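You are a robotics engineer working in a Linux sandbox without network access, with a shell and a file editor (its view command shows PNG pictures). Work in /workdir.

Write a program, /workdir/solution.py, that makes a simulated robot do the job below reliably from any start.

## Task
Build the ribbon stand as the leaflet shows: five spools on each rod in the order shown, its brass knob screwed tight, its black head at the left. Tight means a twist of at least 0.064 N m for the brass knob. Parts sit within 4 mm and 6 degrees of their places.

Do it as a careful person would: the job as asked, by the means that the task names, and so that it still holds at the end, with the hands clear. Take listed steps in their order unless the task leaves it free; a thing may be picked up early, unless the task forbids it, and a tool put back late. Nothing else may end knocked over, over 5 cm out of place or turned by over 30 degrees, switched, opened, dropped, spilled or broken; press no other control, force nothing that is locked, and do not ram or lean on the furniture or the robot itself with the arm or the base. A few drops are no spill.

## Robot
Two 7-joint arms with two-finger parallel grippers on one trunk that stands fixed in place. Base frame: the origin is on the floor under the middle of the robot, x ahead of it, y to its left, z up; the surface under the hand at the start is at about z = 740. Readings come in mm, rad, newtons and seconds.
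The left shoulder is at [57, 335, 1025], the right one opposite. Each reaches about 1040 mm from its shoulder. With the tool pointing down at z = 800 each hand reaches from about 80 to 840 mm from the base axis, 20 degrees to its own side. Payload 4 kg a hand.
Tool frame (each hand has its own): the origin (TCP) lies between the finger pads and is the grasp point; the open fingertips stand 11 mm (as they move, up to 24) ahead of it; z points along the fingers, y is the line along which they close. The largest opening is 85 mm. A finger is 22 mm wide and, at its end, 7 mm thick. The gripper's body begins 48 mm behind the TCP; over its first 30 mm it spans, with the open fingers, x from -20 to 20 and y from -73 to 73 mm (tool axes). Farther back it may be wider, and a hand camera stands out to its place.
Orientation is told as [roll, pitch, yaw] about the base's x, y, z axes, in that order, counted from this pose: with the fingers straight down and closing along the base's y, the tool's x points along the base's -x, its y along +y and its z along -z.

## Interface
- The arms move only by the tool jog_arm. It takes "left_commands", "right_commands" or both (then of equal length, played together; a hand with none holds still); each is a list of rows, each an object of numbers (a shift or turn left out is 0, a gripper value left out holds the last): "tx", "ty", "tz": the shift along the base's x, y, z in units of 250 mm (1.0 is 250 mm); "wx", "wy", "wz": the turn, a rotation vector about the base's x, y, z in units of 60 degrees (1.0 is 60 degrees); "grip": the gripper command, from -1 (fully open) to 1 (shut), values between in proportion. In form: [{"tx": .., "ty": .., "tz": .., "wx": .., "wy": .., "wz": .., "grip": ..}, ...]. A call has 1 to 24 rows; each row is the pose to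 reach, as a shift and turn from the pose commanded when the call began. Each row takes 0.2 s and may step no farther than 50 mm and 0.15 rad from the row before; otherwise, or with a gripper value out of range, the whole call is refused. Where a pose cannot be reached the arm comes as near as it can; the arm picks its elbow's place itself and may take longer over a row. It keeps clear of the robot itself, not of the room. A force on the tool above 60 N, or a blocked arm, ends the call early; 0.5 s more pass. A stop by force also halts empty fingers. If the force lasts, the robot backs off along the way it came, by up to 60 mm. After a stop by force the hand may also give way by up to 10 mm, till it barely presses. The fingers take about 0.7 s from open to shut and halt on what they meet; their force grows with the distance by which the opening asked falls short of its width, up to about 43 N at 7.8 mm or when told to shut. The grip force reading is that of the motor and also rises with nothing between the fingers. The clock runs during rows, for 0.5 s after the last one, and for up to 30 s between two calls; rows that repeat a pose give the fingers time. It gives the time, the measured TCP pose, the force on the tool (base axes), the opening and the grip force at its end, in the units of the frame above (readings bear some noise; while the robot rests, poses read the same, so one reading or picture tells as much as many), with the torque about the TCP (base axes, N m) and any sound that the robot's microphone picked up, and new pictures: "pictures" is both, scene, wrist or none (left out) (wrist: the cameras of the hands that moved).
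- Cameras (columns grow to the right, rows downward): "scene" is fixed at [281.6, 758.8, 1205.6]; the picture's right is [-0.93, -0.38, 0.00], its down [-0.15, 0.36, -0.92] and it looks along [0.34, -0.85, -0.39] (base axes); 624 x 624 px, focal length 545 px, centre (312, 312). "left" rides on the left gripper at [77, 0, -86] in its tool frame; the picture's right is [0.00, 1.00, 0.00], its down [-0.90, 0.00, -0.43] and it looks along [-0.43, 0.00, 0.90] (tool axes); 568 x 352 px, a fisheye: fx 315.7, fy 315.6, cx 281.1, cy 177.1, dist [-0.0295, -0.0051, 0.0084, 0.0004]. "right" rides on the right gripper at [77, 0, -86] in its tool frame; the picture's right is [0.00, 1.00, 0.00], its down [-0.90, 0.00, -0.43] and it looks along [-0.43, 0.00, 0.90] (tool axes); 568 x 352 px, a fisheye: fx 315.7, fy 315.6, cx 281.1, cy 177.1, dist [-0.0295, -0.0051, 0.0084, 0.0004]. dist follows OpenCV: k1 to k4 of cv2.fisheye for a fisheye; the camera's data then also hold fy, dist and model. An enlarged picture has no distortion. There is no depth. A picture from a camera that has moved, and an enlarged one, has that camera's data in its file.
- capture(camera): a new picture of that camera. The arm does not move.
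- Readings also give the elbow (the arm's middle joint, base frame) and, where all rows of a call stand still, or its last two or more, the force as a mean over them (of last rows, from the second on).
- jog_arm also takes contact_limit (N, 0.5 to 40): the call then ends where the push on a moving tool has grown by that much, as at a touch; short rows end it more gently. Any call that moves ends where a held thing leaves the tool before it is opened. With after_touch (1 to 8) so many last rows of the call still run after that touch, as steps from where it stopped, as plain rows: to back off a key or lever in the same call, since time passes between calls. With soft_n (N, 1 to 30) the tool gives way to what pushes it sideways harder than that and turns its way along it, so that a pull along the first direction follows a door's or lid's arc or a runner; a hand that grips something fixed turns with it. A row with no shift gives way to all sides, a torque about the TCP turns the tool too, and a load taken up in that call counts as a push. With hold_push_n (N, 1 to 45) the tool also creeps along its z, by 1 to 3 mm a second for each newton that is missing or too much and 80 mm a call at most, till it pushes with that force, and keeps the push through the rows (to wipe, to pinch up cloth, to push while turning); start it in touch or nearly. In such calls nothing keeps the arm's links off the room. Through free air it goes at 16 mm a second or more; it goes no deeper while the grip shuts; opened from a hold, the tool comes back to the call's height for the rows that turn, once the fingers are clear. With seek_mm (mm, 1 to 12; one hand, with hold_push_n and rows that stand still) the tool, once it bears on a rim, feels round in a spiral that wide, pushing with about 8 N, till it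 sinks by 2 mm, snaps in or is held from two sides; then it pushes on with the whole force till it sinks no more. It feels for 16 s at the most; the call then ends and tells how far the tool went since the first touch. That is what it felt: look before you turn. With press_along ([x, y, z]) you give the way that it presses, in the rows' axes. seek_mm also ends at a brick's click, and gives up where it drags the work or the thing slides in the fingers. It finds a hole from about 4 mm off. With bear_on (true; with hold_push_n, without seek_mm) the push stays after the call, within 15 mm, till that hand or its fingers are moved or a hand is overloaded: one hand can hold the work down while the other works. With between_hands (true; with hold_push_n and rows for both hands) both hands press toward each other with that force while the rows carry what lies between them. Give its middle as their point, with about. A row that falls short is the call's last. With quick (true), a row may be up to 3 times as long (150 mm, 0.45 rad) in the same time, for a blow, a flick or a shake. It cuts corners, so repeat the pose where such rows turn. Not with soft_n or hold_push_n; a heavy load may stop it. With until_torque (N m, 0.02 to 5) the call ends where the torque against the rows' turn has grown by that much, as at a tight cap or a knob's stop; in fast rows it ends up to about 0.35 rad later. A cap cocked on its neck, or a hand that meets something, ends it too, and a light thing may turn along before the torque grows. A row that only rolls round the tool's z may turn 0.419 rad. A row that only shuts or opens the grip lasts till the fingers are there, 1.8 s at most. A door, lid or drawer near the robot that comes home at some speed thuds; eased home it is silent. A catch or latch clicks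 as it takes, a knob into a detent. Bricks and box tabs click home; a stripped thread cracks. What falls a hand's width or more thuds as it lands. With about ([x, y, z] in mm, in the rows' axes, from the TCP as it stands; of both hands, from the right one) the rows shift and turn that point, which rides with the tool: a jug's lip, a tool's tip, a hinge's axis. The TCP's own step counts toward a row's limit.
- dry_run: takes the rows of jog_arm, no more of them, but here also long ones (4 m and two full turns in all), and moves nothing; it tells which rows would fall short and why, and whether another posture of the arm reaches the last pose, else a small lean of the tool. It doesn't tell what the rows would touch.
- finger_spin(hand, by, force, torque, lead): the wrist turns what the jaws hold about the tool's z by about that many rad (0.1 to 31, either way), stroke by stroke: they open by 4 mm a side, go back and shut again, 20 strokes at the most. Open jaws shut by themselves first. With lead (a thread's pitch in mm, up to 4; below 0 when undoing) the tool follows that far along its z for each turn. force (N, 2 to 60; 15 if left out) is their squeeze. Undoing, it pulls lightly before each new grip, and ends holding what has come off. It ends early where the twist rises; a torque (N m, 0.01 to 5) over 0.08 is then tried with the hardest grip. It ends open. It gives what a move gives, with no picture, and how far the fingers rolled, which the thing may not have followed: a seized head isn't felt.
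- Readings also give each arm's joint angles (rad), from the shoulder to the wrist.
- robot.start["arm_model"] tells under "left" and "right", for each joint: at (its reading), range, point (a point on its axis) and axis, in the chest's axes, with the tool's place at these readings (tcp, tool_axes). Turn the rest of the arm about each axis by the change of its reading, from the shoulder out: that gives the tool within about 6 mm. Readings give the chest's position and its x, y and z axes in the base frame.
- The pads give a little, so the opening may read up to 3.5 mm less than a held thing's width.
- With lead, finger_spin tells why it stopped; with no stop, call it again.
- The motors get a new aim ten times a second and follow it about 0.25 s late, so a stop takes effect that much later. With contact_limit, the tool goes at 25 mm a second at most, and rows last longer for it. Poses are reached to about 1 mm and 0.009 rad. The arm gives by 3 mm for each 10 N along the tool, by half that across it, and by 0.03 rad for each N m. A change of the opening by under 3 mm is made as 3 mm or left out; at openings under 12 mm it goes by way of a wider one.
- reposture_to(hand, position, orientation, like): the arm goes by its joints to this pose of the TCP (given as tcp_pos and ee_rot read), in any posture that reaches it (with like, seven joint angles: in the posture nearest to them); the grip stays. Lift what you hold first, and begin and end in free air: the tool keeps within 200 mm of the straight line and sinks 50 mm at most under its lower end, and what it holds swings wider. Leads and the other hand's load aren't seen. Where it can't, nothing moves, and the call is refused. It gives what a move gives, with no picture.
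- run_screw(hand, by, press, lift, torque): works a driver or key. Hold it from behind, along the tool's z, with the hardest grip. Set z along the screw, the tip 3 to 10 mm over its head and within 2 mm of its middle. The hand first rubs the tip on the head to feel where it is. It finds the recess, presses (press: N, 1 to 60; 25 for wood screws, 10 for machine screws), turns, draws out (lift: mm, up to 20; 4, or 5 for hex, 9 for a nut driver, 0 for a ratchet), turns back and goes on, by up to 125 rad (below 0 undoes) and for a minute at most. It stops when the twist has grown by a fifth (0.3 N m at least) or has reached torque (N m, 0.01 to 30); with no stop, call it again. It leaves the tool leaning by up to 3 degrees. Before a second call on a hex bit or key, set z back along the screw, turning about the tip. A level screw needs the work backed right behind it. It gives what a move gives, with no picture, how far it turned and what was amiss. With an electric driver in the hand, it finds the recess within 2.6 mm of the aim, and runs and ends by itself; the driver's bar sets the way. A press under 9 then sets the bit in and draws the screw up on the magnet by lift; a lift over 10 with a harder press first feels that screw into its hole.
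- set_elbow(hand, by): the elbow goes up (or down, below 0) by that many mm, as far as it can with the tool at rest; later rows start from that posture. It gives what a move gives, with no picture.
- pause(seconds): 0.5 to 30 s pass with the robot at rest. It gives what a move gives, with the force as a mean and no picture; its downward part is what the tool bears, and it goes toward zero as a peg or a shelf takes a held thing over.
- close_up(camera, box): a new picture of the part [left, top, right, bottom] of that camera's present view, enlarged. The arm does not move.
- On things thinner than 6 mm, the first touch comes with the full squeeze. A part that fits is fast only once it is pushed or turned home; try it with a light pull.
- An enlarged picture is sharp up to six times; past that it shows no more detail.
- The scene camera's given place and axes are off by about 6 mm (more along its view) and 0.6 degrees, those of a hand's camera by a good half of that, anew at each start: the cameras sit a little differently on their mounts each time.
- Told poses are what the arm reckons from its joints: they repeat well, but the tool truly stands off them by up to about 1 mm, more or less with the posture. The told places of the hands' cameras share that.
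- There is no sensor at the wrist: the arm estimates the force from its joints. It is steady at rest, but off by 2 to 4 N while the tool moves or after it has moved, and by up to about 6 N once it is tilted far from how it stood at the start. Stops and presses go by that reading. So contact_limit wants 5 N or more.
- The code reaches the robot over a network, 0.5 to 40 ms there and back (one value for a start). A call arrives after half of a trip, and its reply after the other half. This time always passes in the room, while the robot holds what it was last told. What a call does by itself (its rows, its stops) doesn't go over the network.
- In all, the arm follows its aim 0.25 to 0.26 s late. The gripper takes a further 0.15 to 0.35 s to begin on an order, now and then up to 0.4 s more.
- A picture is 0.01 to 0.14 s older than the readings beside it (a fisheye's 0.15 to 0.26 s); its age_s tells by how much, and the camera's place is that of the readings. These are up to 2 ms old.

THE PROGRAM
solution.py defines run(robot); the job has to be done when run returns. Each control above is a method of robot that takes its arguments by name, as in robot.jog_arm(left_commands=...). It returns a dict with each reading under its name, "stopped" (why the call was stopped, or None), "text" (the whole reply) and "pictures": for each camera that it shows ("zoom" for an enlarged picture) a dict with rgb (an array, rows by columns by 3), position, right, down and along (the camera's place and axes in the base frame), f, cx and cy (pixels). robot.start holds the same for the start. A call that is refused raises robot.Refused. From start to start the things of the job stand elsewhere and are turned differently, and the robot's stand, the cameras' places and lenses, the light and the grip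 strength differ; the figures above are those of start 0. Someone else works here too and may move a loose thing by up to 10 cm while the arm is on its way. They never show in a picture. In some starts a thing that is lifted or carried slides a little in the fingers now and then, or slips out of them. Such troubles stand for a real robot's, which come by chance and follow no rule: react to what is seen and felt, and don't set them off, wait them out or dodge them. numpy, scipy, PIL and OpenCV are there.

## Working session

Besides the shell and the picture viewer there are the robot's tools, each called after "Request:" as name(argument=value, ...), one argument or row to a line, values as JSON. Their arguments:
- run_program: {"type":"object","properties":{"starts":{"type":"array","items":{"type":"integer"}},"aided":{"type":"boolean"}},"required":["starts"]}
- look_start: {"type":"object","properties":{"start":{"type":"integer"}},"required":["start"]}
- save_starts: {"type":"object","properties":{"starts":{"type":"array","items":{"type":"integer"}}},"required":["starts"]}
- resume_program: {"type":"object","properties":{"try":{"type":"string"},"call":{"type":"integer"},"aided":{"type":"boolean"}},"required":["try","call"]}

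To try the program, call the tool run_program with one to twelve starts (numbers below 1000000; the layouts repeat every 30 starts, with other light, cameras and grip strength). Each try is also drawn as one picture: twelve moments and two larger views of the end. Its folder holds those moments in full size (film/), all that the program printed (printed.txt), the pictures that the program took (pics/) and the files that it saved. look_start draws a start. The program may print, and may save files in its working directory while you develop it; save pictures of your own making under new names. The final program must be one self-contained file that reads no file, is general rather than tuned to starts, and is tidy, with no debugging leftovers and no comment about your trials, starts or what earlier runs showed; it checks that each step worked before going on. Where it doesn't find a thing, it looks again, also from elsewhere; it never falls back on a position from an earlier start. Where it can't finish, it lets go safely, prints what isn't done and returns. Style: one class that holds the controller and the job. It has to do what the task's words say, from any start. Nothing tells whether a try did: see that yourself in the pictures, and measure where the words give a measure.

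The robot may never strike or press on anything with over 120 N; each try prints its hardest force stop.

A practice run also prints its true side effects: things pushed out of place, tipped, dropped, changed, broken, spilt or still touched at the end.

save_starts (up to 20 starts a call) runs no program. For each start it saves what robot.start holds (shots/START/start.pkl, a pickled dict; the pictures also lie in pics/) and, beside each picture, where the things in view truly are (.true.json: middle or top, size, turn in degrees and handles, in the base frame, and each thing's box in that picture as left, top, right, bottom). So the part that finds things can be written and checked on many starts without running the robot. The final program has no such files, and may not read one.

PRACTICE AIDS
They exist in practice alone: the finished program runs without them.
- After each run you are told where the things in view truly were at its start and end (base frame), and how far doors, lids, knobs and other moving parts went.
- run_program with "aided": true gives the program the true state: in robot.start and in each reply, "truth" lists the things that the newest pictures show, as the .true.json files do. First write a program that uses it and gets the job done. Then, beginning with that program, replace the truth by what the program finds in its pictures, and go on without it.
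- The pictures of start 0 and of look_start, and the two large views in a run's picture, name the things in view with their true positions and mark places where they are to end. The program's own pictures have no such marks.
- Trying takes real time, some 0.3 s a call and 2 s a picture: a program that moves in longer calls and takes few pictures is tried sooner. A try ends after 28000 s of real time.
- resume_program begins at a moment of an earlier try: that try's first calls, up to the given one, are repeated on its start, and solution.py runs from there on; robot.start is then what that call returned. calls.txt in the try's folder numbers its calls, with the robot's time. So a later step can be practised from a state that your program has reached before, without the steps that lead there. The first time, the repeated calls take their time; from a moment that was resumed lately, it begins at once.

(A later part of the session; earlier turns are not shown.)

```bash
cd /workdir && cat src/20_plan*
```

```text
    # ---- Reach and room

    def strain(self, hand, tools):
        """How hard these poses are for the arm with its elbow up: 0 is easy, over 1 is out of reach."""
        wrist = self.wrist(hand, tools)
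        reach, (swing, bend, twist) = length(wrist), np.abs(np.moveaxis(wrist_joints(wrist, tools), -1, 0))
        elbow_out = ((wrist - FOREARM * forearm(wrist)[..., 2])[..., :2] * unit(wrist[..., :2])).sum(-1)
        return np.max([(reach - 560) / 165, (480 - reach) / 170, (240 - elbow_out) / 150, (250 - wrist[..., 0]) / 130,
                       (330 - length((wrist + 2 * self.shoulder[hand] * (0, 1, 0))[..., :2])) / 130,
                       swing / 2.3, (bend - 1.3) / 0.6, (0.85 - bend) / 0.65, (twist / 2.95) ** 3,
                       -SIDE[hand] * tools[..., 1, 3] / 400], axis=0)

    @staticmethod
    def room(tools, points, solids):
        """The least gap that these points, riding with the tool through these poses, leave to solids and table."""
        points = apply(np.asarray(tools), points).reshape(-1, 3)
        return min(gap(solids, points[points[:, 2] < TABLE + 290]).min(initial=30), 6 * (points[:, 2].min() - TABLE))

    def easiest(self, hand, grip, poses, rise, solids):
        """Of these poses of a part the one that is best held with this grasp, as (cost, pose).

        The hand has to get there, open, along its fingers, and with the part from so far above.
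        """
        tools = poses @ grip.tool
        backs = np.stack([drawn_back(tools, d) for d in np.linspace(0, grip.run_in, 4)], 1)
        lifts = np.stack([raised(tools, h) for h in np.linspace(0, rise, int(rise / 25) + 2)], 1)
        strains = self.strain(hand, np.concatenate([backs, lifts], 1)).max(1)
        best = np.inf, None
        for k in np.argsort(strains):
            if strains[k] > 1 or strains[k] ** 2 >= best[0]:
                break
            room = min(self.room(backs[k], hand_skin(grip.opening), solids),
                       self.room(lifts[k], hand_skin(grip.width), solids))
            cost = strains[k] ** 2 + max(0, 1 - room / 20)
            if room > 4 and cost < best[0]:
                best = cost, poses[k]
        return best

    @staticmethod
    def grips(thing):
        """The grasps that suit a thing as it is now. The base is taken through a free slot or by a panel."""
        if thing.kind == "base":
            panels = [mounted.T for mounted in thing.parts if mounted.kind == "panel"]
            return ([grip for grip in GRASPS["base"] if all(apart(grip.tool, T) > 60 for T in panels)]
                    + [SimpleNamespace(**{**vars(grip), "tool": T @ grip.tool}) for T in panels for grip in GRASPS["panel"]])
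        return GRASPS["loaded rod" if capped(thing) else thing.kind]

    def plan(self, things, goal, rise, grips=None):
        """The best hand and grasp to bring one of these things to a pose from so far above, or None."""
        best = None
        for thing in things:
            solids, turns = self.solids(thing), TURNS[thing.kind]
            for hand, grip in product(SIDE, grips or self.grips(thing)):
                second, end = self.easiest(hand, grip, goal @ turns, rise, solids)
                if end is not None:
                    first, start = self.easiest(hand, grip, thing.T @ turns, min(rise, 45), solids)
                    cost = first + second + grip.cost + 0.2 * (hand != self.hand)
                    if start is not None and (best is None or cost < best.cost):
                        best = SimpleNamespace(cost=cost, thing=thing, hand=hand, grip=grip, start=start, goal=end)
        return best

    def free_places(self, thing):
        """Poses in which a thing could stand clear of all others, the nearest first. The base has to slide there."""
        sliding, start = thing.kind == "base", thing.T
        solids, outline = self.solids(thing), skin(shape_of(thing).solids)
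        if sliding:
            places = [pose((x, y, 0)) @ start @ yawed(0, 0, 0, yaw)
                      for x, y, yaw in grid(np.arange(-150, 91, 30), np.arange(-120, 121, 40), np.arange(-4, 5) * 0.35)]
        else:
            places = [pose(p) for p in grid(np.arange(430, 740, 40), np.arange(-400, 401, 40), TABLE)]
        wanted = min(8, gap(solids, apply(start, outline)).min() - 1) if sliding else 28
        for T in sorted(places, key=lambda T: apart(start, T) + 100 * sliding * length(turn_between(start, T))):
            passed = straight(start, T, 15) if sliding else [T]
            if 430 <= T[0, 3] < 740 and gap(solids, apply(np.array(passed), outline)).min() > wanted:
                yield T
```

```bash
cd /workdir && cat src/30_job*
```

```text
    # ---- Knowing where things are

    def survey(self, aside):
        """Both hands look the table over from several places, so far from its middle. Returns their views."""
        views, working = [], self.hand
        for x, tilt, share in ((560, 10, 0.5), (650, 25, 0), (500, 10, 0)):
            ways = {}
            for hand, side in SIDE.items():
                goal = aimed((x, aside * side, TABLE + 300), tilt, -share * self.twist(hand))
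                ways[hand] = self.way(hand, goal, max(goal[2, 3], self.tool(hand)[2, 3]))
            if self.follow(ways, 85, look=True):
                views += [self.view(hand) for hand in SIDE]
        self.follow({hand: self.way(hand, PARKED[hand], TABLE + 300) for hand in SIDE if hand != working})
        return views

    def look_round(self):
        views = [self.view(hand) for hand in SIDE] + self.survey(220)
        self.calibrate(views)
        self.find_leaflet(views)
        self.detect(views)
        self.search()
        for panel in self.known("panel"):
            self.fixtures += placed(panel.T, SHAPES["groove"].solids)

    def look_at(self, point):
        """Views of a spot on the table from three sides."""
        tools, views = raised(pose((*point[:2], TABLE)), self.overhang()) @ LOOKOUTS, []
        if not self.held:
            self.use(min(SIDE, key=lambda hand: self.strain(hand, tools).min() + 0.2 * (hand != self.hand)))
        strains = self.strain(self.hand, tools)
        while len(views) < 3 and strains.min() < 1:
            tool = tools[strains.argmin()]
            views.append(self.travel(tool, None if self.held else 85, look=True))
            strains[length(apply(tools, CAMERA)[:, 0] - apply(tool, CAMERA)) < 100] = 1
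        return views

    def review(self, views):
        """Finds missing things in these views, and those that the views show to have left their places."""
        self.detect(views)
        for thing in self.standing():
            if self.locate(views, thing, thing.T)[1] < 0.25:
                self.lose(thing)
        self.detect(views)

    def search(self):
        """Looks for all that is missing round where it was last seen, and then all over the table."""
        for thing in self.missing():
            if thing.T is None and thing.guesses:
                self.review(self.look_at(thing.guesses[-1][:3, 3]))
        for aside in (220, 400):
            if self.missing():
                self.put_back()
                self.park()
                self.review(self.survey(aside))

    def known(self, name):
        """The loose things of this name whose places are known."""
        things = [thing for thing in self.things if thing.name == name and thing.T is not None]
        if not things:
            raise self.Setback(f"the {name} is nowhere to be seen")
        return things

    def confirm(self, thing, view):
        """Corrects a thing's pose from a near view; it counts as missing if it isn't where it was."""
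        T, share = self.locate([view], thing, thing.T)
        if not share > 0.7:
            T, share = self.best([(T, share)] + [self.locate([view], thing, pose(p) @ thing.T) for p in circle(12, 8)])
        found_again = thing.guesses and apart(thing.guesses[-1], thing.T) < 4
        if not share > (0.35 if found_again else 0.65 if thing.kind in ("base", "panel") else 0.45):
            self.lose(thing)
            raise self.Setback(f"the {thing.name} isn't where it was")
        thing.T = T

    # ---- Taking and placing

    def grip(self, thing, grip):
        """Looks at a thing from close by and puts the open fingers round it."""
        self.confirm(thing, self.travel(drawn_back(thing.T @ grip.tool, grip.run_in), grip.opening, look=True))
        tool = thing.T @ grip.tool
        entry = drawn_back(tool, grip.run_in - 10)
        self.follow({self.hand: straight(self.tool(self.hand), entry) + straight(entry, tool, 10)}, contact_limit=10)
        if apart(self.tool(self.hand), tool) > 3:
            self.miss(thing, grip, f"the fingers met something on their way to the {thing.name}")

    def squeeze(self, thing, grip):
        self.set_opening(0)
        if abs(self.opening(self.hand) - grip.width) > 3.5:
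            self.miss(thing, grip, f"the fingers missed the {thing.name}")

    def miss(self, thing, grip, reason):
        self.lose(thing)
        self.back_off(grip)
        raise self.Setback(reason)

    def take(self, plan):
        """Grips a thing as planned and, unless it is the base, lifts it."""
        thing, grip = plan.thing, plan.grip
        self.use(plan.hand)
        thing.T = plan.start
        self.grip(thing, grip)
        self.squeeze(thing, grip)
        off = inverse(self.tool(self.hand)) @ thing.T @ grip.tool
        T = pose(off[:3, 3] * (1, 0, 1), turn_between(pose(), off) * (0, 1, 0)) @ inverse(grip.tool)
        self.held = SimpleNamespace(thing=thing, grip=grip, T=T, origin=thing.T, goal=plan.goal, misses=0)
        if thing is not self.base:
            self.glide(raised(self.tool(self.hand), 45), 15)

    def back_off(self, grip):
        """Opens the fingers, draws them back and returns the view from there."""
        self.held = None
        self.set_opening(grip.opening)
        return self.glance(drawn_back(self.tool(self.hand), grip.run_in))

    def refit(self, view):
        """Finds how the held thing sits in the fingers. Returns how far it has slid, or NaN if that isn't seen."""
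        thing, frame = self.held.thing, view.tool
        form, others, wobble = shape_of(thing), self.solids(thing), 0.03 * capped(thing)
        fits = [self.fit([view], form, thing.T, (1, 0.5, 1, 0, 0.008, wobble), others, frame)]
        if not fits[0][1] > 0.9:
            for step, turn in product(grid([0, -7, 7], [0], [0, -7, 7, 14, 21]), (0, 0.05)):
                start = pose(frame[:3, :3] @ step) @ thing.T
                T, share = self.fit([view], form, start, (4, 0.5, 4, 0, turn, wobble), others, frame)
                fits.append((T, share - 0.03 - min(1.5 * abs(turn_between(start, T) @ frame[:3, 1]), 0.08)))
        T, share = self.best(fits)
        if not share > 0.45:
            return np.nan
        slid = apart(T @ inverse(thing.T) @ frame, frame)
        thing.T, self.held.T = T, inverse(frame) @ T
        return slid

    def present(self, T):
        """Brings the held thing to a pose. Returns the view from there and how far the thing had slid."""
        slides = []
        while len(slides) < 3 and (not slides or slides[-1] > 2.5):
            view = self.travel(T @ inverse(self.held.T), look=True)
            slides.append(self.refit(view))
        return view, sum(slides)

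    def lower(self, T, height, force=8):
        """Lowers the held thing to a pose, feeling its way from so far above. Returns how far short it stopped."""
        thing, tool = self.held.thing, T @ inverse(self.held.T)
        above = raised(tool, height)
        self.glide(raised(tool, max(height, thing.T[2, 3] - T[2, 3])), 25)
        self.glide(above, 10)
        self.follow({self.hand: straight(above, tool, 5)}, contact_limit=force)
        return thing.T[2, 3] - T[2, 3]

    def settle(self, T, height, short):
        """Lowers the held thing and tells whether it got to within so much of the pose, allowing for a slide."""
        if self.lower(T, height) > short:
            self.refit(self.glance(self.tool(self.hand)))
        return self.held.thing.T[2, 3] - T[2, 3] <= short

    def insert(self, T):
        """Lowers the held panel into its slots. After two misses it feels round for them."""
        if not self.settle(T, 21, 8) and self.held.misses > 1:
            self.follow({self.hand: [self.tool(self.hand)] * 2}, hold_push_n=8, seek_mm=5, press_along=[0, 0, -1])
        if self.held.thing.T[2, 3] - T[2, 3] > 5:
            self.withdraw(45, "the panel's tabs don't go into their slots")

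    def withdraw(self, height, reason):
        """Lifts the held thing off again after a miss, till it is so high over its goal."""
        self.held.misses += 1
        self.glide(raised(self.tool(self.hand), self.held.goal[2, 3] + height - self.held.thing.T[2, 3]), 15)
        raise self.Setback(reason)

    def let_go(self, T):
        """Lets go of the held thing and sees whether it stays in this pose."""
        thing = self.held.thing
        thing.T = T
        self.confirm(thing, self.back_off(self.held.grip))

    def set_down(self, T):
        """Puts the held thing down and lets go of it."""
        thing, self.held.goal = self.held.thing, T
        if thing is self.base:
            self.glide(T @ inverse(self.held.T), 10)
        else:
            self.present(raised(T, 40))
            if thing.kind == "panel":
                self.insert(T)
            else:
                self.lower(raised(T, -1), 20, 6)
        self.let_go(T)

    def put_back(self):
        if self.held:
            self.set_down(self.held.origin)

    def make_way(self, things, outlook):
        """Moves the first of these things for which that helps to a place where outlook() gives a good plan."""
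        for thing in [thing for thing in things if thing.kind != "panel"]:
            options, start = [], thing.T
            for T in self.free_places(thing):
                thing.T = T
                later = outlook()
                thing.T = start
                move = later and self.plan([thing], T, 1 if thing is self.base else 40)
                if move:
                    options.append((later.cost + 0.5 * move.cost + 0.02 * len(options), move))
                if len(options) == 12:
                    break
            if options:
                move = min(options, key=lambda option: option[0])[1]
                self.take(move)
                return self.set_down(move.goal)

    def fetch(self, things, whole, seat, rise):
        """Takes one of these things so that it can go to its seat on the whole. Returns the seat as it is turned."""
        if self.held:
            thing = self.held.thing
            goal = self.easiest(self.hand, self.held.grip, whole.T @ seat @ TURNS[thing.kind], rise, self.solids(thing))[1]
            if thing.name == things[0].name and goal is not None and self.held.misses < (6 if thing.kind == "panel" else 2):
                return inverse(whole.T) @ goal
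            self.put_back()

        def outlook():
            return self.plan(things, whole.T @ seat, rise)

        if not outlook():
            self.make_way([*things, whole], outlook)
        plan = outlook()
        if not plan:
            for thing in things:
                self.lose(thing)
            raise self.Setback(f"there is no way to bring the {things[0].name} to the {whole.name}")
        self.take(plan)
        return inverse(whole.T) @ plan.goal

    def hover(self, whole, seat, rise, aside=0):
        """Holds the part over its seat, or so far short of it, finds both in the picture and tells how far it slid."""
        view, slid = self.present(raised(whole.T @ seat, rise) @ pose((-aside, 0, 0)))
        self.confirm(whole, view)
        self.held.goal = whole.T @ seat
        if np.isnan(slid) and self.held.thing.kind != "panel":
            self.held.misses += 1
            raise self.Setback(f"the {self.held.thing.name} doesn't sit in the fingers as it should")
        return slid

    def assemble(self, name, whole, seat, bring):
        """Brings a thing of this name to its seat on the whole, unless one sits there, and counts it as a part."""
        def seated():
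            return [thing for thing in self.standing() if thing.name == name
                    and apart(thing.T @ TURNS[thing.kind], whole.T @ seat).min() < 10
                    and abs(thing.T[:3, 2] @ (whole.T @ seat)[:3, 2]) > 0.95]

        self.known(whole.name)
        if not seated():
            bring(self.known(name), whole, seat)
        if not seated():
            raise self.Setback(f"the {name} doesn't sit on the {whole.name}")
        thing = seated()[0]
        self.things = [other for other in self.things if other is not thing]
        thing.T = seat
        whole.parts.append(thing)

    # ---- The steps

    def square_up(self, seat):
        """Stands the held panel on the base, beside its slots, and takes a new grip with the fingers round it."""
        beside = self.base.T @ pose(seat[:3, 3] * 0.7 + 16 * UP)
        self.lower(raised(beside, -10), 30)
        self.set_opening(14)
        self.glide(beside @ self.held.grip.tool, 5)
        self.set_opening(0)
        self.held.T = inverse(self.tool(self.hand)) @ beside
        self.glide(raised(self.tool(self.hand), 29), 10)

    def bring_panel(self, panels, base, seat):
        self.fetch(panels, base, seat, 45)
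        if not self.hover(base, seat, 45) < 2.5 or self.held.misses % 2:
            self.square_up(seat)
            self.hover(base, seat, 45)
        self.insert(base.T @ seat)
        self.let_go(base.T @ seat)

    def bring_spool(self, spools, rod, seat):
        rise = 162 - seat[2, 3]
        above = self.fetch(spools, rod, raised(seat, 2), rise)
        self.hover(rod, above, rise, 75)
        if not self.settle(rod.T @ above, rise - 6, 6):
            self.withdraw(rise + 4, f"the {spools[0].name} spool doesn't go down the rod")
        self.let_go(rod.T @ seat)

    def bring_knob(self, knobs, rod, seat):
        pressed = self.fetch(knobs, rod, raised(seat, -2), 25)
        pressed = pressed @ yawed(0, 0, 0, self.twist_at(self.hand, rod.T @ pressed @ inverse(self.held.T)) + 0.45 * STROKE)
        self.hover(rod, pressed, 25, 40)
        self.lower(rod.T @ pressed, 14, 5)
        self.wind(8)
        if not self.hangs(rod):
            self.withdraw(25, "the knob doesn't catch the rod's thread")
        self.let_go(rod.T @ seat)

    def hangs(self, rod):
        """Tries with a light lift whether the rod comes along with the knob in the fingers."""
        tool, points = self.tool(self.hand), apply(rod.T, skin(shape_of(rod).solids, 3))
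        before, after = self.sample(self.glance(tool), points), self.glance(raised(tool, 8))
        self.glide(tool, 4)
        hanging, standing = (np.nanmean(ramp(length(self.sample(after, points + height * UP) - before), 0.08, 0.4))
                             for height in (8, 0))
        return not standing < 0.6 * hanging

    def bring_rod(self, rods, base, seat):
        seat = self.fetch(rods, base, seat, 55)
        self.hover(base, seat, 55)
        if not self.settle(raised(base.T @ seat, -1), 45, 5):
            self.withdraw(55, "the rod doesn't go into its notches")
        self.let_go(base.T @ seat)

    def choose_rod(self, name, notch, colours):
        """Names the rod that is easier to load and to take up afterwards, and moves it if it has to be."""
        self.put_back()
        rods, knobs, first, (base,) = map(self.known, ("rod", "knob", colours[0], "base"))

        def outlook(rod):
            plans = [self.plan(first, rod.T @ pose(30 * UP), 132)]
            rod.parts = [part("spool", colour, pose((28 + 22 * k) * UP)) for k, colour in enumerate(colours)]
            plans += [self.plan(knobs, rod.T @ pose(146 * UP), 25),
                      self.plan([rod], base.T @ notch, 55, GRASPS["loaded rod"])]
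            rod.parts = []
            return SimpleNamespace(cost=sum(plan.cost for plan in plans)) if all(plans) else None

        rod = min(rods, key=lambda rod: getattr(outlook(rod), "cost", np.inf))
        if not outlook(rod):
            self.make_way([rod], lambda: outlook(rod))
        rod.name = name

    def mount_on(self, whole, name, seat, bring):
        self.assemble(name, self.known(whole)[0], seat, bring)

    def roll(self, tool, twist, **options):
        """Rolls the hand about the axis of this tool pose, up to this twist."""
        now = self.twist(self.hand)
        twists = np.r_[now, np.linspace(now, twist, min(int(abs(twist - now) / 0.25) + 2, 21))]
        self.follow({self.hand: [self.rolled(tool, value) for value in twists]}, **options)

    def wind(self, push):
        """Turns the gripped knob as far as the wrist goes, pressing the rod on the table. Returns the push felt."""
        self.roll(self.tool(self.hand), STROKE / 2, hold_push_n=push)
        felt = self.reading[self.hand + "_ft_force"][2]
        self.glide(raised(self.tool(self.hand), 0.55 * push))
        return felt

    def stroke(self, rod, grip):
        """Takes a new grip on the knob, wherever the rod has crept, and screws it on. Returns the push felt."""
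        self.roll(rod.T @ grip.tool, -STROKE / 2, look=True)
        self.confirm(rod, self.view(self.hand))
        self.glide(self.rolled(rod.T @ grip.tool, -STROKE / 2))
        self.squeeze(rod, grip)
        push = self.wind(15)
        self.set_opening(grip.opening)
        knob = rod.parts[-1]
        knob.T = pose(max(SEATED, knob.T[2, 3] - SINK) * UP)
        return push

    def knob_height(self, rod, grip):
        """Backs off the knob and measures from two sides how high it sits, or NaN if that isn't seen."""
        views = [self.back_off(grip)]
        self.confirm(rod, views[0])
        self.roll(self.tool(self.hand), 0, look=True)
        T, share = self.fit(views + [self.view(self.hand)], SHAPES["knob"], rod.T @ pose((SEATED + 1) * UP),
                            (1.5, 1.5, 5, 0, 0, 0))
        return T[2, 3] - TABLE if share > 0.5 else np.nan

    def tighten(self, name):
        """Screws the knob down and two strokes on. The table holds the pressed rod till the knob is tight."""
        rod, = self.known(name)
        knob, grip = rod.parts[-1], GRASPS["screwing"]
        cost, T, hand = min(((*self.easiest(hand, grip, rod.T @ SPINS, 1, self.solids(rod)), hand) for hand in SIDE),
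                            key=lambda option: option[0] + 0.5 * (option[2] != self.hand))
        if T is None:
            raise self.Setback("the knob is out of reach")
        self.use(hand)
        for leeway in (1.5, 2, 3):
            rod.T = pose(rod.T[:3, 3]) @ pose(-T[:3, 3]) @ T
            self.grip(rod, grip)
            pushes = [self.stroke(rod, grip) for _ in range(round((knob.T[2, 3] - SEATED) / SINK) + 2)]
            height = self.knob_height(rod, grip)
            if min(pushes) > 6 and max(pushes[-2:]) > 12 and height < SEATED + leeway:
                return
            knob.T = pose(np.clip(np.nan_to_num(height), SEATED, STARTED) * UP)
        raise self.Setback("the knob doesn't screw down")

    def steps(self):
        """The leaflet's steps, each as what it does, a method and its arguments."""
        for side, x in (("left", -67), ("right", 67)):
            yield f"setting the {side} panel", self.mount_on, "base", "panel", pose((x, 0, 0)), self.bring_panel
        for rod, (y, z), colours in ROWS:
            notch = pose((-85.5, y, z), (0, np.pi / 2, 0))
            yield f"choosing the {rod}", self.choose_rod, rod, notch, colours
            for k, colour in enumerate(colours):
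                yield f"threading the {colour} spool", self.mount_on, rod, colour, pose((28 + 22 * k) * UP), self.bring_spool
            yield f"starting the knob on the {rod}", self.mount_on, rod, "knob", pose(STARTED * UP), self.bring_knob
            yield f"tightening the knob on the {rod}", self.tighten, rod
            yield f"laying the {rod} into its notches", self.mount_on, "base", rod, notch, self.bring_rod

    def attempt(self, step, *arguments):
        for _ in range(10):
            try:
                self.search()
                return step(*arguments)
            except self.Setback as setback:
                reason = setback
        raise reason

    def build(self):
        left = list(self.steps())
        try:
            self.look_round()
            while left:
                self.attempt(*left[0][1:])
                del left[0]
        except self.Setback as setback:
            print(f"Stopped, as {setback}. Not done: {', '.join(step[0] for step in left)}.")
        for clear_up in (self.put_back, self.release, self.park):
            try:
                clear_up()
            except self.Setback as setback:
                print(f"While clearing up, {setback}.")

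    def release(self):
        """Lowers whatever is still held till it rests on something, and lets go of it."""
        if self.held:
            tool = self.tool(self.hand)
            self.glide(raised(tool, TABLE + 20 - tool[2, 3]), 10, contact_limit=6)
            self.back_off(self.held.grip)


def run(robot):
    RibbonStand(robot).build()
```

```bash
cd /workdir && cat dev.py build.py ed.py off.py && cat twin.py tw.sh tv.sh
```

```text
import pickle as _pk, time as _tm, traceback as _tb, json as _js
CAP=1300
class Dev(RibbonStand):
    def __init__(s,robot):
        s.L=open('log.txt','w',buffering=1); s.nv=0; s.calls=0; s.quiet=False; s.t0=_tm.time(); s.depth=0; s.truth=None; s.said=0
        RibbonStand.__init__(s,robot)
    def log(s,*a): print('%4d %6.1f'%(s.calls,s.reading['clock']),*a,file=s.L)
    def obey(s,control,**kw):
        if s.reading['clock']>CAP: raise TimeoutError('cap')
        before={h:s.tool(h) for h in SIDE}
        def wrapped(**k):
            r=control(**k); s.calls+=1; s.reading=r
            for h in SIDE:
                rows=k.get(h+'_commands')
                if rows or k.get('hand')==h:
                    e=''
                    if rows:
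                        q=rows[-1]; G=pose(before[h][:3,3]+250*np.array([q.get(c,0) for c in('tx','ty','tz')]),np.radians(60)*np.array([q.get(c,0) for c in('wx','wy','wz')]))@pose(-before[h][:3,3])@before[h]
                        e='n%d err %s %s'%(len(rows),np.round((s.tool(h)-G)[:3,3],1),np.round(1e3*turn_between(G,s.tool(h))).astype(int))
                    s.log('   ',h[0],e,'p',np.round(r[h+'_tcp_pos']).astype(int),'q',np.round(r[h+'_joint angles'],1),'ez',round(r[h+'_elbow'][2]),'F',r[h+'_ft_force'],'Tz',r[h+'_wrist_torque'][2],'w',r[h+'_width'],
                      ' | '.join(l for l in r['text'].split('\n') if l.strip() and 'joints allow' not in l and not l.startswith(('left_','right_','chest','clock','picture','pics')))[:260])
            if r.get('truth'): s.truth=r['truth']
            return r
        RibbonStand.obey(s,wrapped,**kw)
    def view(s,hand):
        v=RibbonStand.view(s,hand); v.n=s.nv; s.nv+=1; v.truth=s.reading.get('truth')
        p=dict(s.reading['pictures'][hand]); p['rgb']=cv2.imencode('.png',p['rgb'])[1]
        _pk.dump(dict(pic=p,hand=hand,tool=v.tool,w=s.opening(hand),mount=s.mount,mat=s.mat,things=s.things,held=s.held,fixtures=s.fixtures,truth=v.truth,call=s.calls),open('v%03d.pkl'%v.n,'wb'))
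        return v
    def fit(s,views,form,T,slack,others=(),frame=None):
        R,sh=RibbonStand.fit(s,views,form,T,slack,others,frame)
        if not s.quiet:
            s.log('  fit v%d'%views[0].n,'edges',len(form.edges),'share',round(sh,2),'d',np.round((R-T)[:3,3],1),np.round(1e3*turn_between(T,R)).astype(int),'z',round(R[2,3]-TABLE,1))
        return R,sh
    def against_truth(s,thing,view):
        if not view.truth or thing.T is None: return ''
        c=apply(thing.T,dict(base=(0,0,-9),panel=(0,0,53.5),rod=(0,0,76),spool=(0,0,11),knob=(0,0,14))[thing.kind])
        key=dict(base='stand base',panel='panel',rod='rod',knob='knob').get(thing.kind,thing.name+' ribbon')
        ts=[t for t in view.truth if key in t['name']]
        if ts:
            t=min(ts,key=lambda t:length(c-t['centre'])); return 'TRUTH %s yaw %.1f %s tilt %.1f %s'%(np.round(c-t['centre'],1),np.degrees(heading(thing.T[:3,0])),t['yaw'],np.degrees(np.arccos(np.clip(thing.T[2,2],-1,1))),t.get('tilt'))
        return ''
    def spied(s,name,*a):
        old,s.quiet=s.quiet,True; s.shares=shares=[]; fit=s.fit
        def spy(*a,**k):
            r=fit(*a,**k); shares.append(np.nan_to_num(r[1])); return r
        s.fit=spy
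        try: return getattr(RibbonStand,name)(s,*a)
        finally: s.quiet=old; del s.fit
    def confirm(s,thing,view):
        T0=thing.T
        try: s.spied('confirm',thing,view)
        finally: s.log('  confirm v%d'%view.n,thing.name,'+%d'%len(thing.parts),'share0 %.2f max %.2f'%(s.shares[0],max(s.shares)),'' if thing.T is None else np.round((thing.T-T0)[:3,3],1),s.against_truth(thing,view))
    def refit(s,view):
        T0=s.held.T; r=s.spied('refit',view); d=s.held.T@inverse(T0)
        s.log('  refit v%d'%view.n,s.held.thing.name,round(r,1),'share0 %.2f max %.2f'%(s.shares[0],max(s.shares)),np.round(d[:3,3],1),np.round(1e3*turn_between(pose(),d)).astype(int),s.against_truth(s.held.thing,view)); return r
    def hangs(s,rod):
        seen=[]; mean=np.nanmean
        def spy(*a,**k): seen.append(mean(*a,**k)); return seen[-1]
        np.nanmean=spy
        try: return RibbonStand.hangs(s,rod)
        finally: np.nanmean=mean; s.log('  hangs',np.round(seen,3))
    def lose(s,thing,*g):
        s.log('  lose',thing.name,np.round(thing.T[:3,3])); RibbonStand.lose(s,thing,*g)
def _quiet(name):
    def f(s,*a,**k):
        old,s.quiet=s.quiet,True; known=[t for t in s.things if t.T is not None]
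        try: return getattr(RibbonStand,name)(s,*a,**k)
        finally:
            s.quiet=old
            if name=='detect': s.log('detect',[(t.name,None if t.T is None else np.round(t.T[:3,3]).astype(int).tolist(),None if t.T is None else round(float(t.T[2,2]),1)) for t in s.things if not any(t is k for k in known)])
            elif name=='calibrate': s.log('mount',{h:(np.round(M[:3,3],1),np.round(1e3*Rotation.from_matrix(M[:3,:3]).as_rotvec(),1)) for h,M in s.mount.items()})
    setattr(Dev,name,f)
for _n in('calibrate','detect','review'): _quiet(_n)
def _traced(name):
    def f(s,*a,**k):
        def d(x):
            if hasattr(x,'kind'): return x.name
            if isinstance(x,list): return ','.join(map(d,x))
            if hasattr(x,'grip') and hasattr(x,'cost'): return '%s %s cost %.2f tilt %d'%(x.thing.name,x.hand,x.cost,round(np.degrees(np.arccos(-x.grip.tool[2,2]))))
            return str(x) if isinstance(x,(str,int,float,tuple)) else '.'
        s.log('>',name,*map(d,a))
        try: r=getattr(RibbonStand,name)(s,*a,**k)
        except RibbonStand.Setback as e:
            if not hasattr(e,'told'): e.told=1; s.log('SETBACK',e); s.said+=1; s.said<6 and print(s.calls,e)
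            raise
        if isinstance(r,(float,bool,np.bool_)): s.log('<',name,round(float(r),1))
        return r
    if hasattr(RibbonStand,name): setattr(Dev,name,f)
for _n in 'mount_on tighten take lower start_afresh make_way set_down square_up insert choose_rod wind knob_height look_at survey release stand_up'.split(): _traced(_n)
def run(robot):
    s=Dev(robot)
    try: s.build()
    except Exception as e:
        s.log(_tb.format_exc()); print('EXC',repr(e))
    s.log('END real',round(_tm.time()-s.t0)); print('calls',s.calls,'clock',s.reading['clock'])
import glob,sys
src=''.join(open(f).read() for f in sorted(glob.glob('/workdir/src/*.py')))
open('/workdir/core.py','w').write(src)
if len(sys.argv)>1:
    open('/workdir/solution.py','w').write(src+''.join('\n\n'+open(f).read() for f in sys.argv[1:] if f!='final'))
def sub(f,a,b):
    f='/workdir/'+(f if '/' in f or f.endswith('.py') else 'src/'+dict(h='00_head',e='10_eyes',f='12_find',a='15_arms',p='20_plan',j='30_job')[f]+'.py')
    s=open(f).read(); assert s.count(a)==1,(f,s.count(a),a); open(f,'w').write(s.replace(a,b))
def between(f,a,b,new):
    f='/workdir/'+(f if '/' in f or f.endswith('.py') else 'src/'+dict(h='00_head',e='10_eyes',f='12_find',a='15_arms',p='20_plan',j='30_job')[f]+'.py')
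    s=open(f).read(); assert s.count(a)==1,(f,s.count(a),a); i=s.index(a); k=s.index(b,i+len(a)) if b else len(s); open(f,'w').write(s[:i]+new+s[k:])
import pickle, numpy as np, cv2, subprocess, time
subprocess.run(['python3','/workdir/build.py'])
from core import *
from truth import layout
from mont import mont
np.set_printoptions(precision=2,suppress=True,linewidth=200)
class Off(RibbonStand):
    def __init__(s):
        s._T=pose(); RibbonStand.__init__(s,SimpleNamespace(start={'chest position':[0,0,1025],'chest axes':np.eye(3)}))
    def tool(s,h): return s._T
    def opening(s,h): return s._w
    def mk(s,h,pic,tool,w=85):
        T=pose(tool[0]); T[:3,:3]=tool[1]; s._T=T; s._w=w; s.reading={'pictures':{h:pic}}
        return s.view(h)
    def load(s,f,h):
        p=pickle.load(open(f,'rb')); return s.mk(h,p,p['tool'],p['width'])
def survey(n):
    o=Off(); d=pickle.load(open(f'runs/017_start{n}/survey.pkl','rb'))
    return o,[o.mk(*v) for v in d['V']]
def draw(o,view,items,scale=2,crop=None,blind=False):
    im=np.clip(view.rgb*170,0,255).astype(np.uint8)[...,::-1].copy()
    im=cv2.resize(im,None,fx=scale,fy=scale,interpolation=cv2.INTER_CUBIC)
    if blind:
        for c in cv2.findContours(view.blind,cv2.RETR_LIST,cv2.CHAIN_APPROX_NONE)[0]: cv2.polylines(im,[((c+.5)*scale).astype(np.int32)],True,(0,255,255),1)
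    U=[]
    for form,T,*kw in items:
        m=o.visible_edges(view,SHAPES[form] if isinstance(form,str) else form,T,kw[0] if kw else ())
        for u in o.project(view,apply(T,m[:,0])):
            U.append((u+.5)*scale); cv2.circle(im,tuple(np.rint(((u+.5)*scale-.5)*16).astype(int)),16,(0,0,255),-1,cv2.LINE_AA,4)
    if crop and U:
        U=np.array(U); a=np.maximum(U.min(0)-crop,0).astype(int); b=(U.max(0)+crop).astype(int); im=im[a[1]:b[1],a[0]:b[0]]
    return im
def truthT(t):
    x,y,z=t['centre']; n=t['name']; a=np.radians(t['yaw'])
    if 'base' in n: return 'base',yawed(x,y,758,a)
    if 'panel' in n: return 'panel',yawed(x,y,762,a)
    return ('spool' if 'ribbon' in n else 'rod' if 'rod' in n else 'knob'),yawed(x,y,740,0)
def vload(run,n,o=None):
    """a Dev view -> (Off, view, record)"""
    d=pickle.load(open(f'runs/{run}/v{n:03d}.pkl','rb')); o=o or Off()
    p=dict(d['pic']); p['rgb']=cv2.imdecode(p['rgb'],1)
    o.mount=d['mount']; o.mat=dict(d['mat']); o.things=d['things']; o.held=d['held']; o.fixtures=d.get('fixtures',[]); o.hand=d['hand']; o._T=d['tool']; o._w=d['w']; o.reading={'pictures':{d['hand']:p}}
    return o,o.view(d['hand']),d
def fload(run,n,edges): return pickle.load(open(f'runs/{run}/f{n:03d}_{edges}.pkl','rb'))
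def rv(T): return Rotation.from_matrix(T[:3,:3]).as_rotvec()
"""Kinematic twin: runs the job's logic against a min-norm IK model, with true poses instead of vision."""
import pickle, sys, copy, subprocess, time
import numpy as np
if __name__=='__main__' and not __import__('os').environ.get('NB'): subprocess.run(['python3','/workdir/build.py'])
from core import *
from truth import layout
np.set_printoptions(precision=2,suppress=True,linewidth=200)
def lg(R):
    v=np.array([R[2,1]-R[1,2],R[0,2]-R[2,0],R[1,0]-R[0,1]])/2; s=np.sqrt(v@v); c=(np.trace(R)-1)/2
    return v*np.arctan2(s,c)/s if s>1e-9 else v
exec(open('kin0.py').read().split('def mkarms')[0])
class Refused(Exception): pass
class Twin:
    Refused=Refused
    def __init__(s,n):
        st=pickle.load(open(f'shots/{n}/start.pkl','rb'))
        s.arm={h:Arm(st['arm_model'][h],np.array(st['chest position']),st['chest axes'],h) for h in SIDE}
        s.q={h:np.array(st[h+'_joint angles']) for h in SIDE}; s.w={h:85. for h in SIDE}; s.clock=0; s.calls=0; s.st=st; s.hook=lambda h:None; s.closed=lambda h:0; s.verbose=0
        s.cmd={h:s.T(h) for h in SIDE}; s.start=s.read(); s.short=0; s.reposts=0; s.elbows=0; s.flips=0
    def T(s,h):
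        p,R,_,_=s.arm[h].fk(s.q[h]); T=np.eye(4); T[:3,:3]=R; T[:3,3]=p; return T
    def read(s,stopped=None):
        r={'chest position':s.st['chest position'],'chest axes':s.st['chest axes'],'stopped':stopped,'clock':s.clock,'text':'','pictures':{}}
        for h in SIDE:
            p,R,P,_=s.arm[h].fk(s.q[h])
            r.update({h+'_tcp_pos':p,h+'_ee_rot':Rotation.from_matrix(R*(-1,1,-1)).as_euler('xyz'),h+'_width':s.w[h],h+'_joint angles':s.q[h].tolist(),h+'_elbow':P[3],h+'_ft_force':[0,0,15]})
        return r
    def track(s,h,G,null=None):
        a,q=s.arm[h],s.q[h]
        for k in range(14):
            p,R,P,A=a.fk(q); e=np.r_[(G[:3,3]-p)/300,lg(G[:3,:3]@R.T)]
            if np.abs(e).max()<5e-4 and (null is None or k): break
            J=np.vstack([np.cross(A,p-P).T/300,A.T]); free=np.ones(7)
            for _ in range(3):
                Jf=J*free; dq=Jf.T@np.linalg.solve(Jf@Jf.T+2e-3*np.eye(6),e)
                hit=((q+dq<a.lim[:,0])|(q+dq>a.lim[:,1]))&(free>0)
                if not hit.any(): break
                free[hit]=0
            if null is not None and k==0:
                v=np.linalg.svd(J)[2][-1]; dz=(np.cross(A[:3],P[3]-P[:3])[:,2]*v[:3]).sum(); dq=dq+0.06*v*np.sign(dz)*null
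            q=np.clip(q+dq/max(1,np.abs(dq).max()/0.2),a.lim[:,0],a.lim[:,1])
        s.q[h]=q; s.hook(h); T=s.T(h)
        return apart(T,G)<5 and length(turn_between(T,G))<0.05
    def jog_arm(s,left_commands=None,right_commands=None,pictures=None,**o):
        s.calls+=1; C={h:c for h,c in (('left',left_commands),('right',right_commands)) if c}; start=dict(s.cmd); ok=True; n=len(next(iter(C.values()))); assert n<=24
        for k in range(n):
            s.clock+=0.2
            for h,c in C.items():
                r=c[k]; G=pose(start[h][:3,3]+250*np.array([r['tx'],r['ty'],r['tz']]),np.radians(60)*np.array([r['wx'],r['wy'],r['wz']]))@pose(-start[h][:3,3])@start[h]
                t=turn_between(s.cmd[h],G); roll=length(t)>0 and abs(unit(t)@G[:3,2])>0.98
                if apart(s.cmd[h],G)>50 or length(t)>(0.419 if roll else 0.15): print('ROW TOO LONG',apart(s.cmd[h],G),length(t)); raise Refused('row too long')
                ok&=s.track(h,G); s.cmd[h]=G
                if 'grip' in r: s.w[h]=max(42.5*(1-r['grip']),s.closed(h))
            if not ok:
                s.short+=1; s.cmd={h:s.T(h) for h in SIDE}; break
        if 'hold_push_n' in o:
            for h in C: s.cmd[h]=raised(s.cmd[h],-0.55*o['hold_push_n'])
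        s.clock+=0.5
        for h in C:
            if s.verbose: print(s.calls,h[0],'n%d'%n,np.round(s.T(h)[:3,3]),np.round(s.q[h],1),'' if ok else 'SHORT')
            s.flips+=s.q[h][5]<-0.2 and abs(s.q[h][4])>1.57
        return s.read()
    def set_elbow(s,hand,by):
        s.calls+=1; s.elbows+=1; z0=z=s.arm[hand].fk(s.q[hand])[2][3,2]
        for k in range(60):
            q=s.q[hand]; ok=s.track(hand,s.cmd[hand],np.sign(by)); z1=s.arm[hand].fk(s.q[hand])[2][3,2]
            if not ok or (z1-z)*np.sign(by)<0.5 or abs(z1-z0)>abs(by): s.q[hand]=q; break
            z=z1
        s.clock+=2
        if s.verbose: print(s.calls,hand[0],'elbow',np.round(s.q[hand],1))
        return s.read()
    def reposture_to(s,hand,position,orientation,like):
        s.calls+=1; s.reposts+=1; a=s.arm[hand]; R=Rotation.from_euler('xyz',orientation).as_matrix()*(-1,1,-1); p=np.array(position)
        q,e=a.ik(p,R,np.array(like),np.array(like)); p0=s.T(hand)[:3,3]; q0=s.q[hand]
        P=np.array([a.fk(q0+(q-q0)*u)[0] for u in np.linspace(0,1,20)]); u=np.clip((P-p0)@(p-p0)/max((p-p0)@(p-p0),1),0,1)
        off=length(P-p0-u[:,None]*(p-p0)).max(); sink=min(p[2],p0[2])-P[:,2].min()
        if s.verbose: print(s.calls,hand[0],'repost',np.round(q,1),round(e,3),round(off),round(sink))
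        if e>0.01 or off>200 or sink>50: raise Refused('no way')
        for u in np.linspace(0,1,20): s.q[hand]=q0+(q-q0)*u; s.hook(hand)
        s.cmd[hand]=s.T(hand); s.clock+=np.abs(q-q0).max()/0.3
        return s.read()
def truthT(t):
    x,y,z=t['centre']; n=t['name']; a=np.radians(t['yaw'])
    if 'base' in n: return 'base',yawed(x,y,758,a)
    if 'panel' in n: return 'panel',yawed(x,y,762,a)
    return ('spool' if 'ribbon' in n else 'rod' if 'rod' in n else 'knob'),yawed(x,y,740,0)
LEAF=pickle.load(open('leaflets.pkl','rb'))
for n,(x,y) in {7:(840,0),11:(850,20),12:(880,0),15:(880,-50),16:(850,-20),17:(880,-120),18:(880,-80),19:(870,-90)}.items(): LEAF[n]=pose((x,y,TABLE))@LIES['leaflet'][0][0]
class Job(RibbonStand):
    def __init__(s,n,rng=None,drops=0,say=False):
        s.tw=Twin(n); RibbonStand.__init__(s,s.tw); s.rng=rng; s.drops=drops; s.out=[]; s.say=say; s.worst={}; s.now=''
        L=[]; seen=[]
        for t in layout(n):
            k,T=truthT(t)
            if not any(k==a and apart(T,U)<5 for a,U in seen): seen.append((k,T)); L.append((t['name'].split()[0] if k=='spool' else k,T))
        W=pose()
        if rng is not None and VARY:
            W=pose((600,0,0))@yawed(*rng.uniform(-25,25,2),0,rng.uniform(-.06,.06))@pose((-600,0,0))
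            sp=[k for k,(nm,_) in enumerate(L) if nm in RIBBONS]; names=rng.permutation([L[k][0] for k in sp])
            if rng.random()<.3:
                for k,nm in zip(sp,names): L[k]=(str(nm),L[k][1])
            for k,(nm,T) in enumerate(L):
                if nm=='base':
                    others=[x for n2,U in L if n2!='base' for x in placed(U,SHAPES['spool' if n2 in RIBBONS else n2].solids+(SHAPES['groove'].solids if n2=='panel' else []))]
                    for _ in range(50):
                        U=T@yawed(*rng.uniform(-15,15,2),0,rng.uniform(0,6.3))
                        if gap(others,apply(U,skin(SHAPES['base'].solids))).min()>12: L[k]=(nm,U); break
            L=[(nm,W@T) for nm,T in L]
        s.easel=placed(W@LEAF[n],SHAPES['leaflet'].solids)
        for th in s.things:
            k=[k for k,(nm,_) in enumerate(L) if nm==th.name]; th.true=L.pop(k[0])[1] if k else None; th.T=th.true
        r=rng or np.random.default_rng(n)
        for th in s.things:
            if th.true is None:
                near=[t for t in s.things if t.kind==th.kind and t.true is not None][0].true
                while th.true is None:
                    T=pose(np.r_[r.uniform(-120,120,2),0])@near
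                    if 400<T[0,3]<800 and gap(s.solids(th),apply(T,skin(SHAPES[th.kind].solids))).min()>29: th.T=th.true=T
        s.tw.hook=s.check; s.tw.closed=lambda h:s.width if h==s.hand else 0; s.width=0; s.sub=0
    def note(s,t):
        s.out.append(t)
        if s.say: print('##',t)
    def look_round(s):
        s.survey(220); s.fixtures=s.easel+[x for p in s.known('panel') for x in placed(p.T,SHAPES['groove'].solids)]
    def view(s,h): return SimpleNamespace(tool=s.tool(h))
    def fit(s,views,form,T,*a,**k): return raised(T,-1),1
    def hangs(s,rod): return True
    def refit(s,view): return 0.
    def confirm(s,thing,view): pass
    def squeeze(s,thing,grip):
        s.width=grip.width; RibbonStand.squeeze(s,thing,grip)
    def back_off(s,grip):
        s.width=0; return RibbonStand.back_off(s,grip)
    def review(s,views):
        for t in s.missing():
            if views: t.T=t.true
    def lose(s,thing,*g):
        if not getattr(thing,'dropped',0): thing.true=thing.T
        thing.dropped=0; RibbonStand.lose(s,thing,*g)
    def take(s,plan):
        s.note('%s:%s%.1f'%(plan.thing.name[:3],plan.hand[0],plan.cost) if plan.cost>2.5 or plan.thing.kind=='base' or s.say or getattr(plan.thing,'fell',0) else plan.hand[0]); RibbonStand.take(s,plan)
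    def present(s,T):
        th=s.held.thing
        if s.drops and s.rng.random()<s.drops*(1 if th.kind=='spool' else 3) and not getattr(th,'fell',0) and th.kind in ONLY:
            u=s.rng.random(); p=u*T[:2,3]+(1-u)*th.T[:2,3]; lies=LIES[th.kind][:1]+FALLEN['loaded rod' if capped(th) else th.kind]; k=s.rng.integers(1,len(lies))
            for _ in range(500):
                P=yawed(*(p+s.rng.normal(0,60,2)),TABLE,s.rng.uniform(0,6.3))@(lies[k][0] if isinstance(lies[k],tuple) else lies[k])
                pts=apply(P,skin(shape_of(th).solids))
                if gap(s.solids(th),pts).min()>1 and pts[:,0].min()>335 and pts[:,0].max()<850: break
            th.true=P; th.dropped=th.fell=1; s.width=0; s.note('DROP(%s%d %d,%d)'%(th.name[:3],k,P[0,3],P[1,3])); s.set_opening(0)
        return RibbonStand.present(s,T)
    def check(s,h):
        s.sub+=1; p,R,P,A=s.tw.arm[h].fk(s.tw.q[h]); T=np.eye(4); T[:3,:3]=R; T[:3,3]=p
        held=s.held.thing if s.held else None
        things=[t for t in s.things if t is not held]; solids=s.fixtures[1:]+[x for t in things for x in placed(t.true if t.T is None else t.T,shape_of(t).solids)]
        links=np.concatenate([np.linspace(a,b,8) for a,b in ((P[1],P[3]),(P[3],P[5]))])
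        o='left' if h=='right' else 'right'; po,_,Po,_=s.tw.arm[o].fk(s.tw.q[o]); other=np.concatenate([np.linspace(a,b,8) for a,b in ((Po[1],Po[3]),(Po[3],Po[5]),(Po[5],po))])
        mine=np.r_[links,np.linspace(P[5],p,8)]; sk=apply(T,hand_skin(int(s.tw.w[h])//4*4)); body=sk[(sk-p)@R[:,2]<-45]
        D=length(mine[:,None]-other); i,k=np.unravel_index(D.argmin(),D.shape)
        if s.say and D.min()<125 and s.sub%4==0: print('   near',h,i,k,mine[i].round(),other[k].round())
        for key,v in (('q6',100*s.tw.q[h][5]),('link',min(gap(solids+s.easel,links,200.).min(),links[:,2].min()-TABLE)-50),('arms',length(mine[:,None]-other).min()-100),('body',min(gap(solids,body).min(),body[:,2].min()-TABLE)),('easel',gap(s.easel,sk,100.).min())):
            if v<s.worst.get(key,(1e9,))[0]: s.worst[key]=(round(v),s.tw.calls)
    def attempt(s,step,*a):
        def noted(*a):
            try: return step(*a)
            except s.Setback as e:
                if 'slipped' not in str(e): s.note('[%d %s]'%(s.tw.calls,e))
                raise
        RibbonStand.attempt(s,noted,*a)
VARY=1
ONLY=('spool','knob','panel','rod')
def go(n,seed=None,drops=0,verbose=0):
    t0=time.time(); j=Job(n,None if seed is None else np.random.default_rng([n,seed]),drops,verbose); j.tw.verbose=verbose; j.build(); t=j.tw
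    o=[x for k,x in enumerate(j.out) if len(x)==1 or k==0 or x.split(' ',1)[-1]!=j.out[k-1].split(' ',1)[-1]]
    print('%2d/%s'%(n,seed),''.join(x if len(x)==1 else ' '+x+' ' for x in o)[:300],'| short %d elb %d rep %d flips %d'%(t.short,t.elbows,t.reposts,t.flips),' '.join('%s %d@%d'%(k,*v) for k,v in j.worst.items()),'clock %d t%.0f'%(t.clock,time.time()-t0),flush=True)
if __name__=='__main__':
    E=__import__('os').environ; ONLY=E.get('ONLY','spool,knob,panel,rod').split(',')
    for a in sys.argv[1:]:
        n,*seed=map(int,a.split('/')); go(n,seed[0] if seed else None,float(E.get('D',0)),int(E.get('V',0)))
#!/bin/bash
cd /workdir; python3 build.py; export NB=1 OMP_NUM_THREADS=1 OPENBLAS_NUM_THREADS=1
printf '%s\n' "$@" | xargs -P2 -n3 python3 twin.py | cut -c1-${W:-330}
#!/bin/bash
# tv.sh layout from to
NB=1 V=1 OMP_NUM_THREADS=1 python3 twin.py $1 | awk -v a=$2 -v b=$3 '/^[0-9]+ [lr] /{n=$1} n>=a&&n<=b' | cut -c1-140 | head -${4:-60}
```

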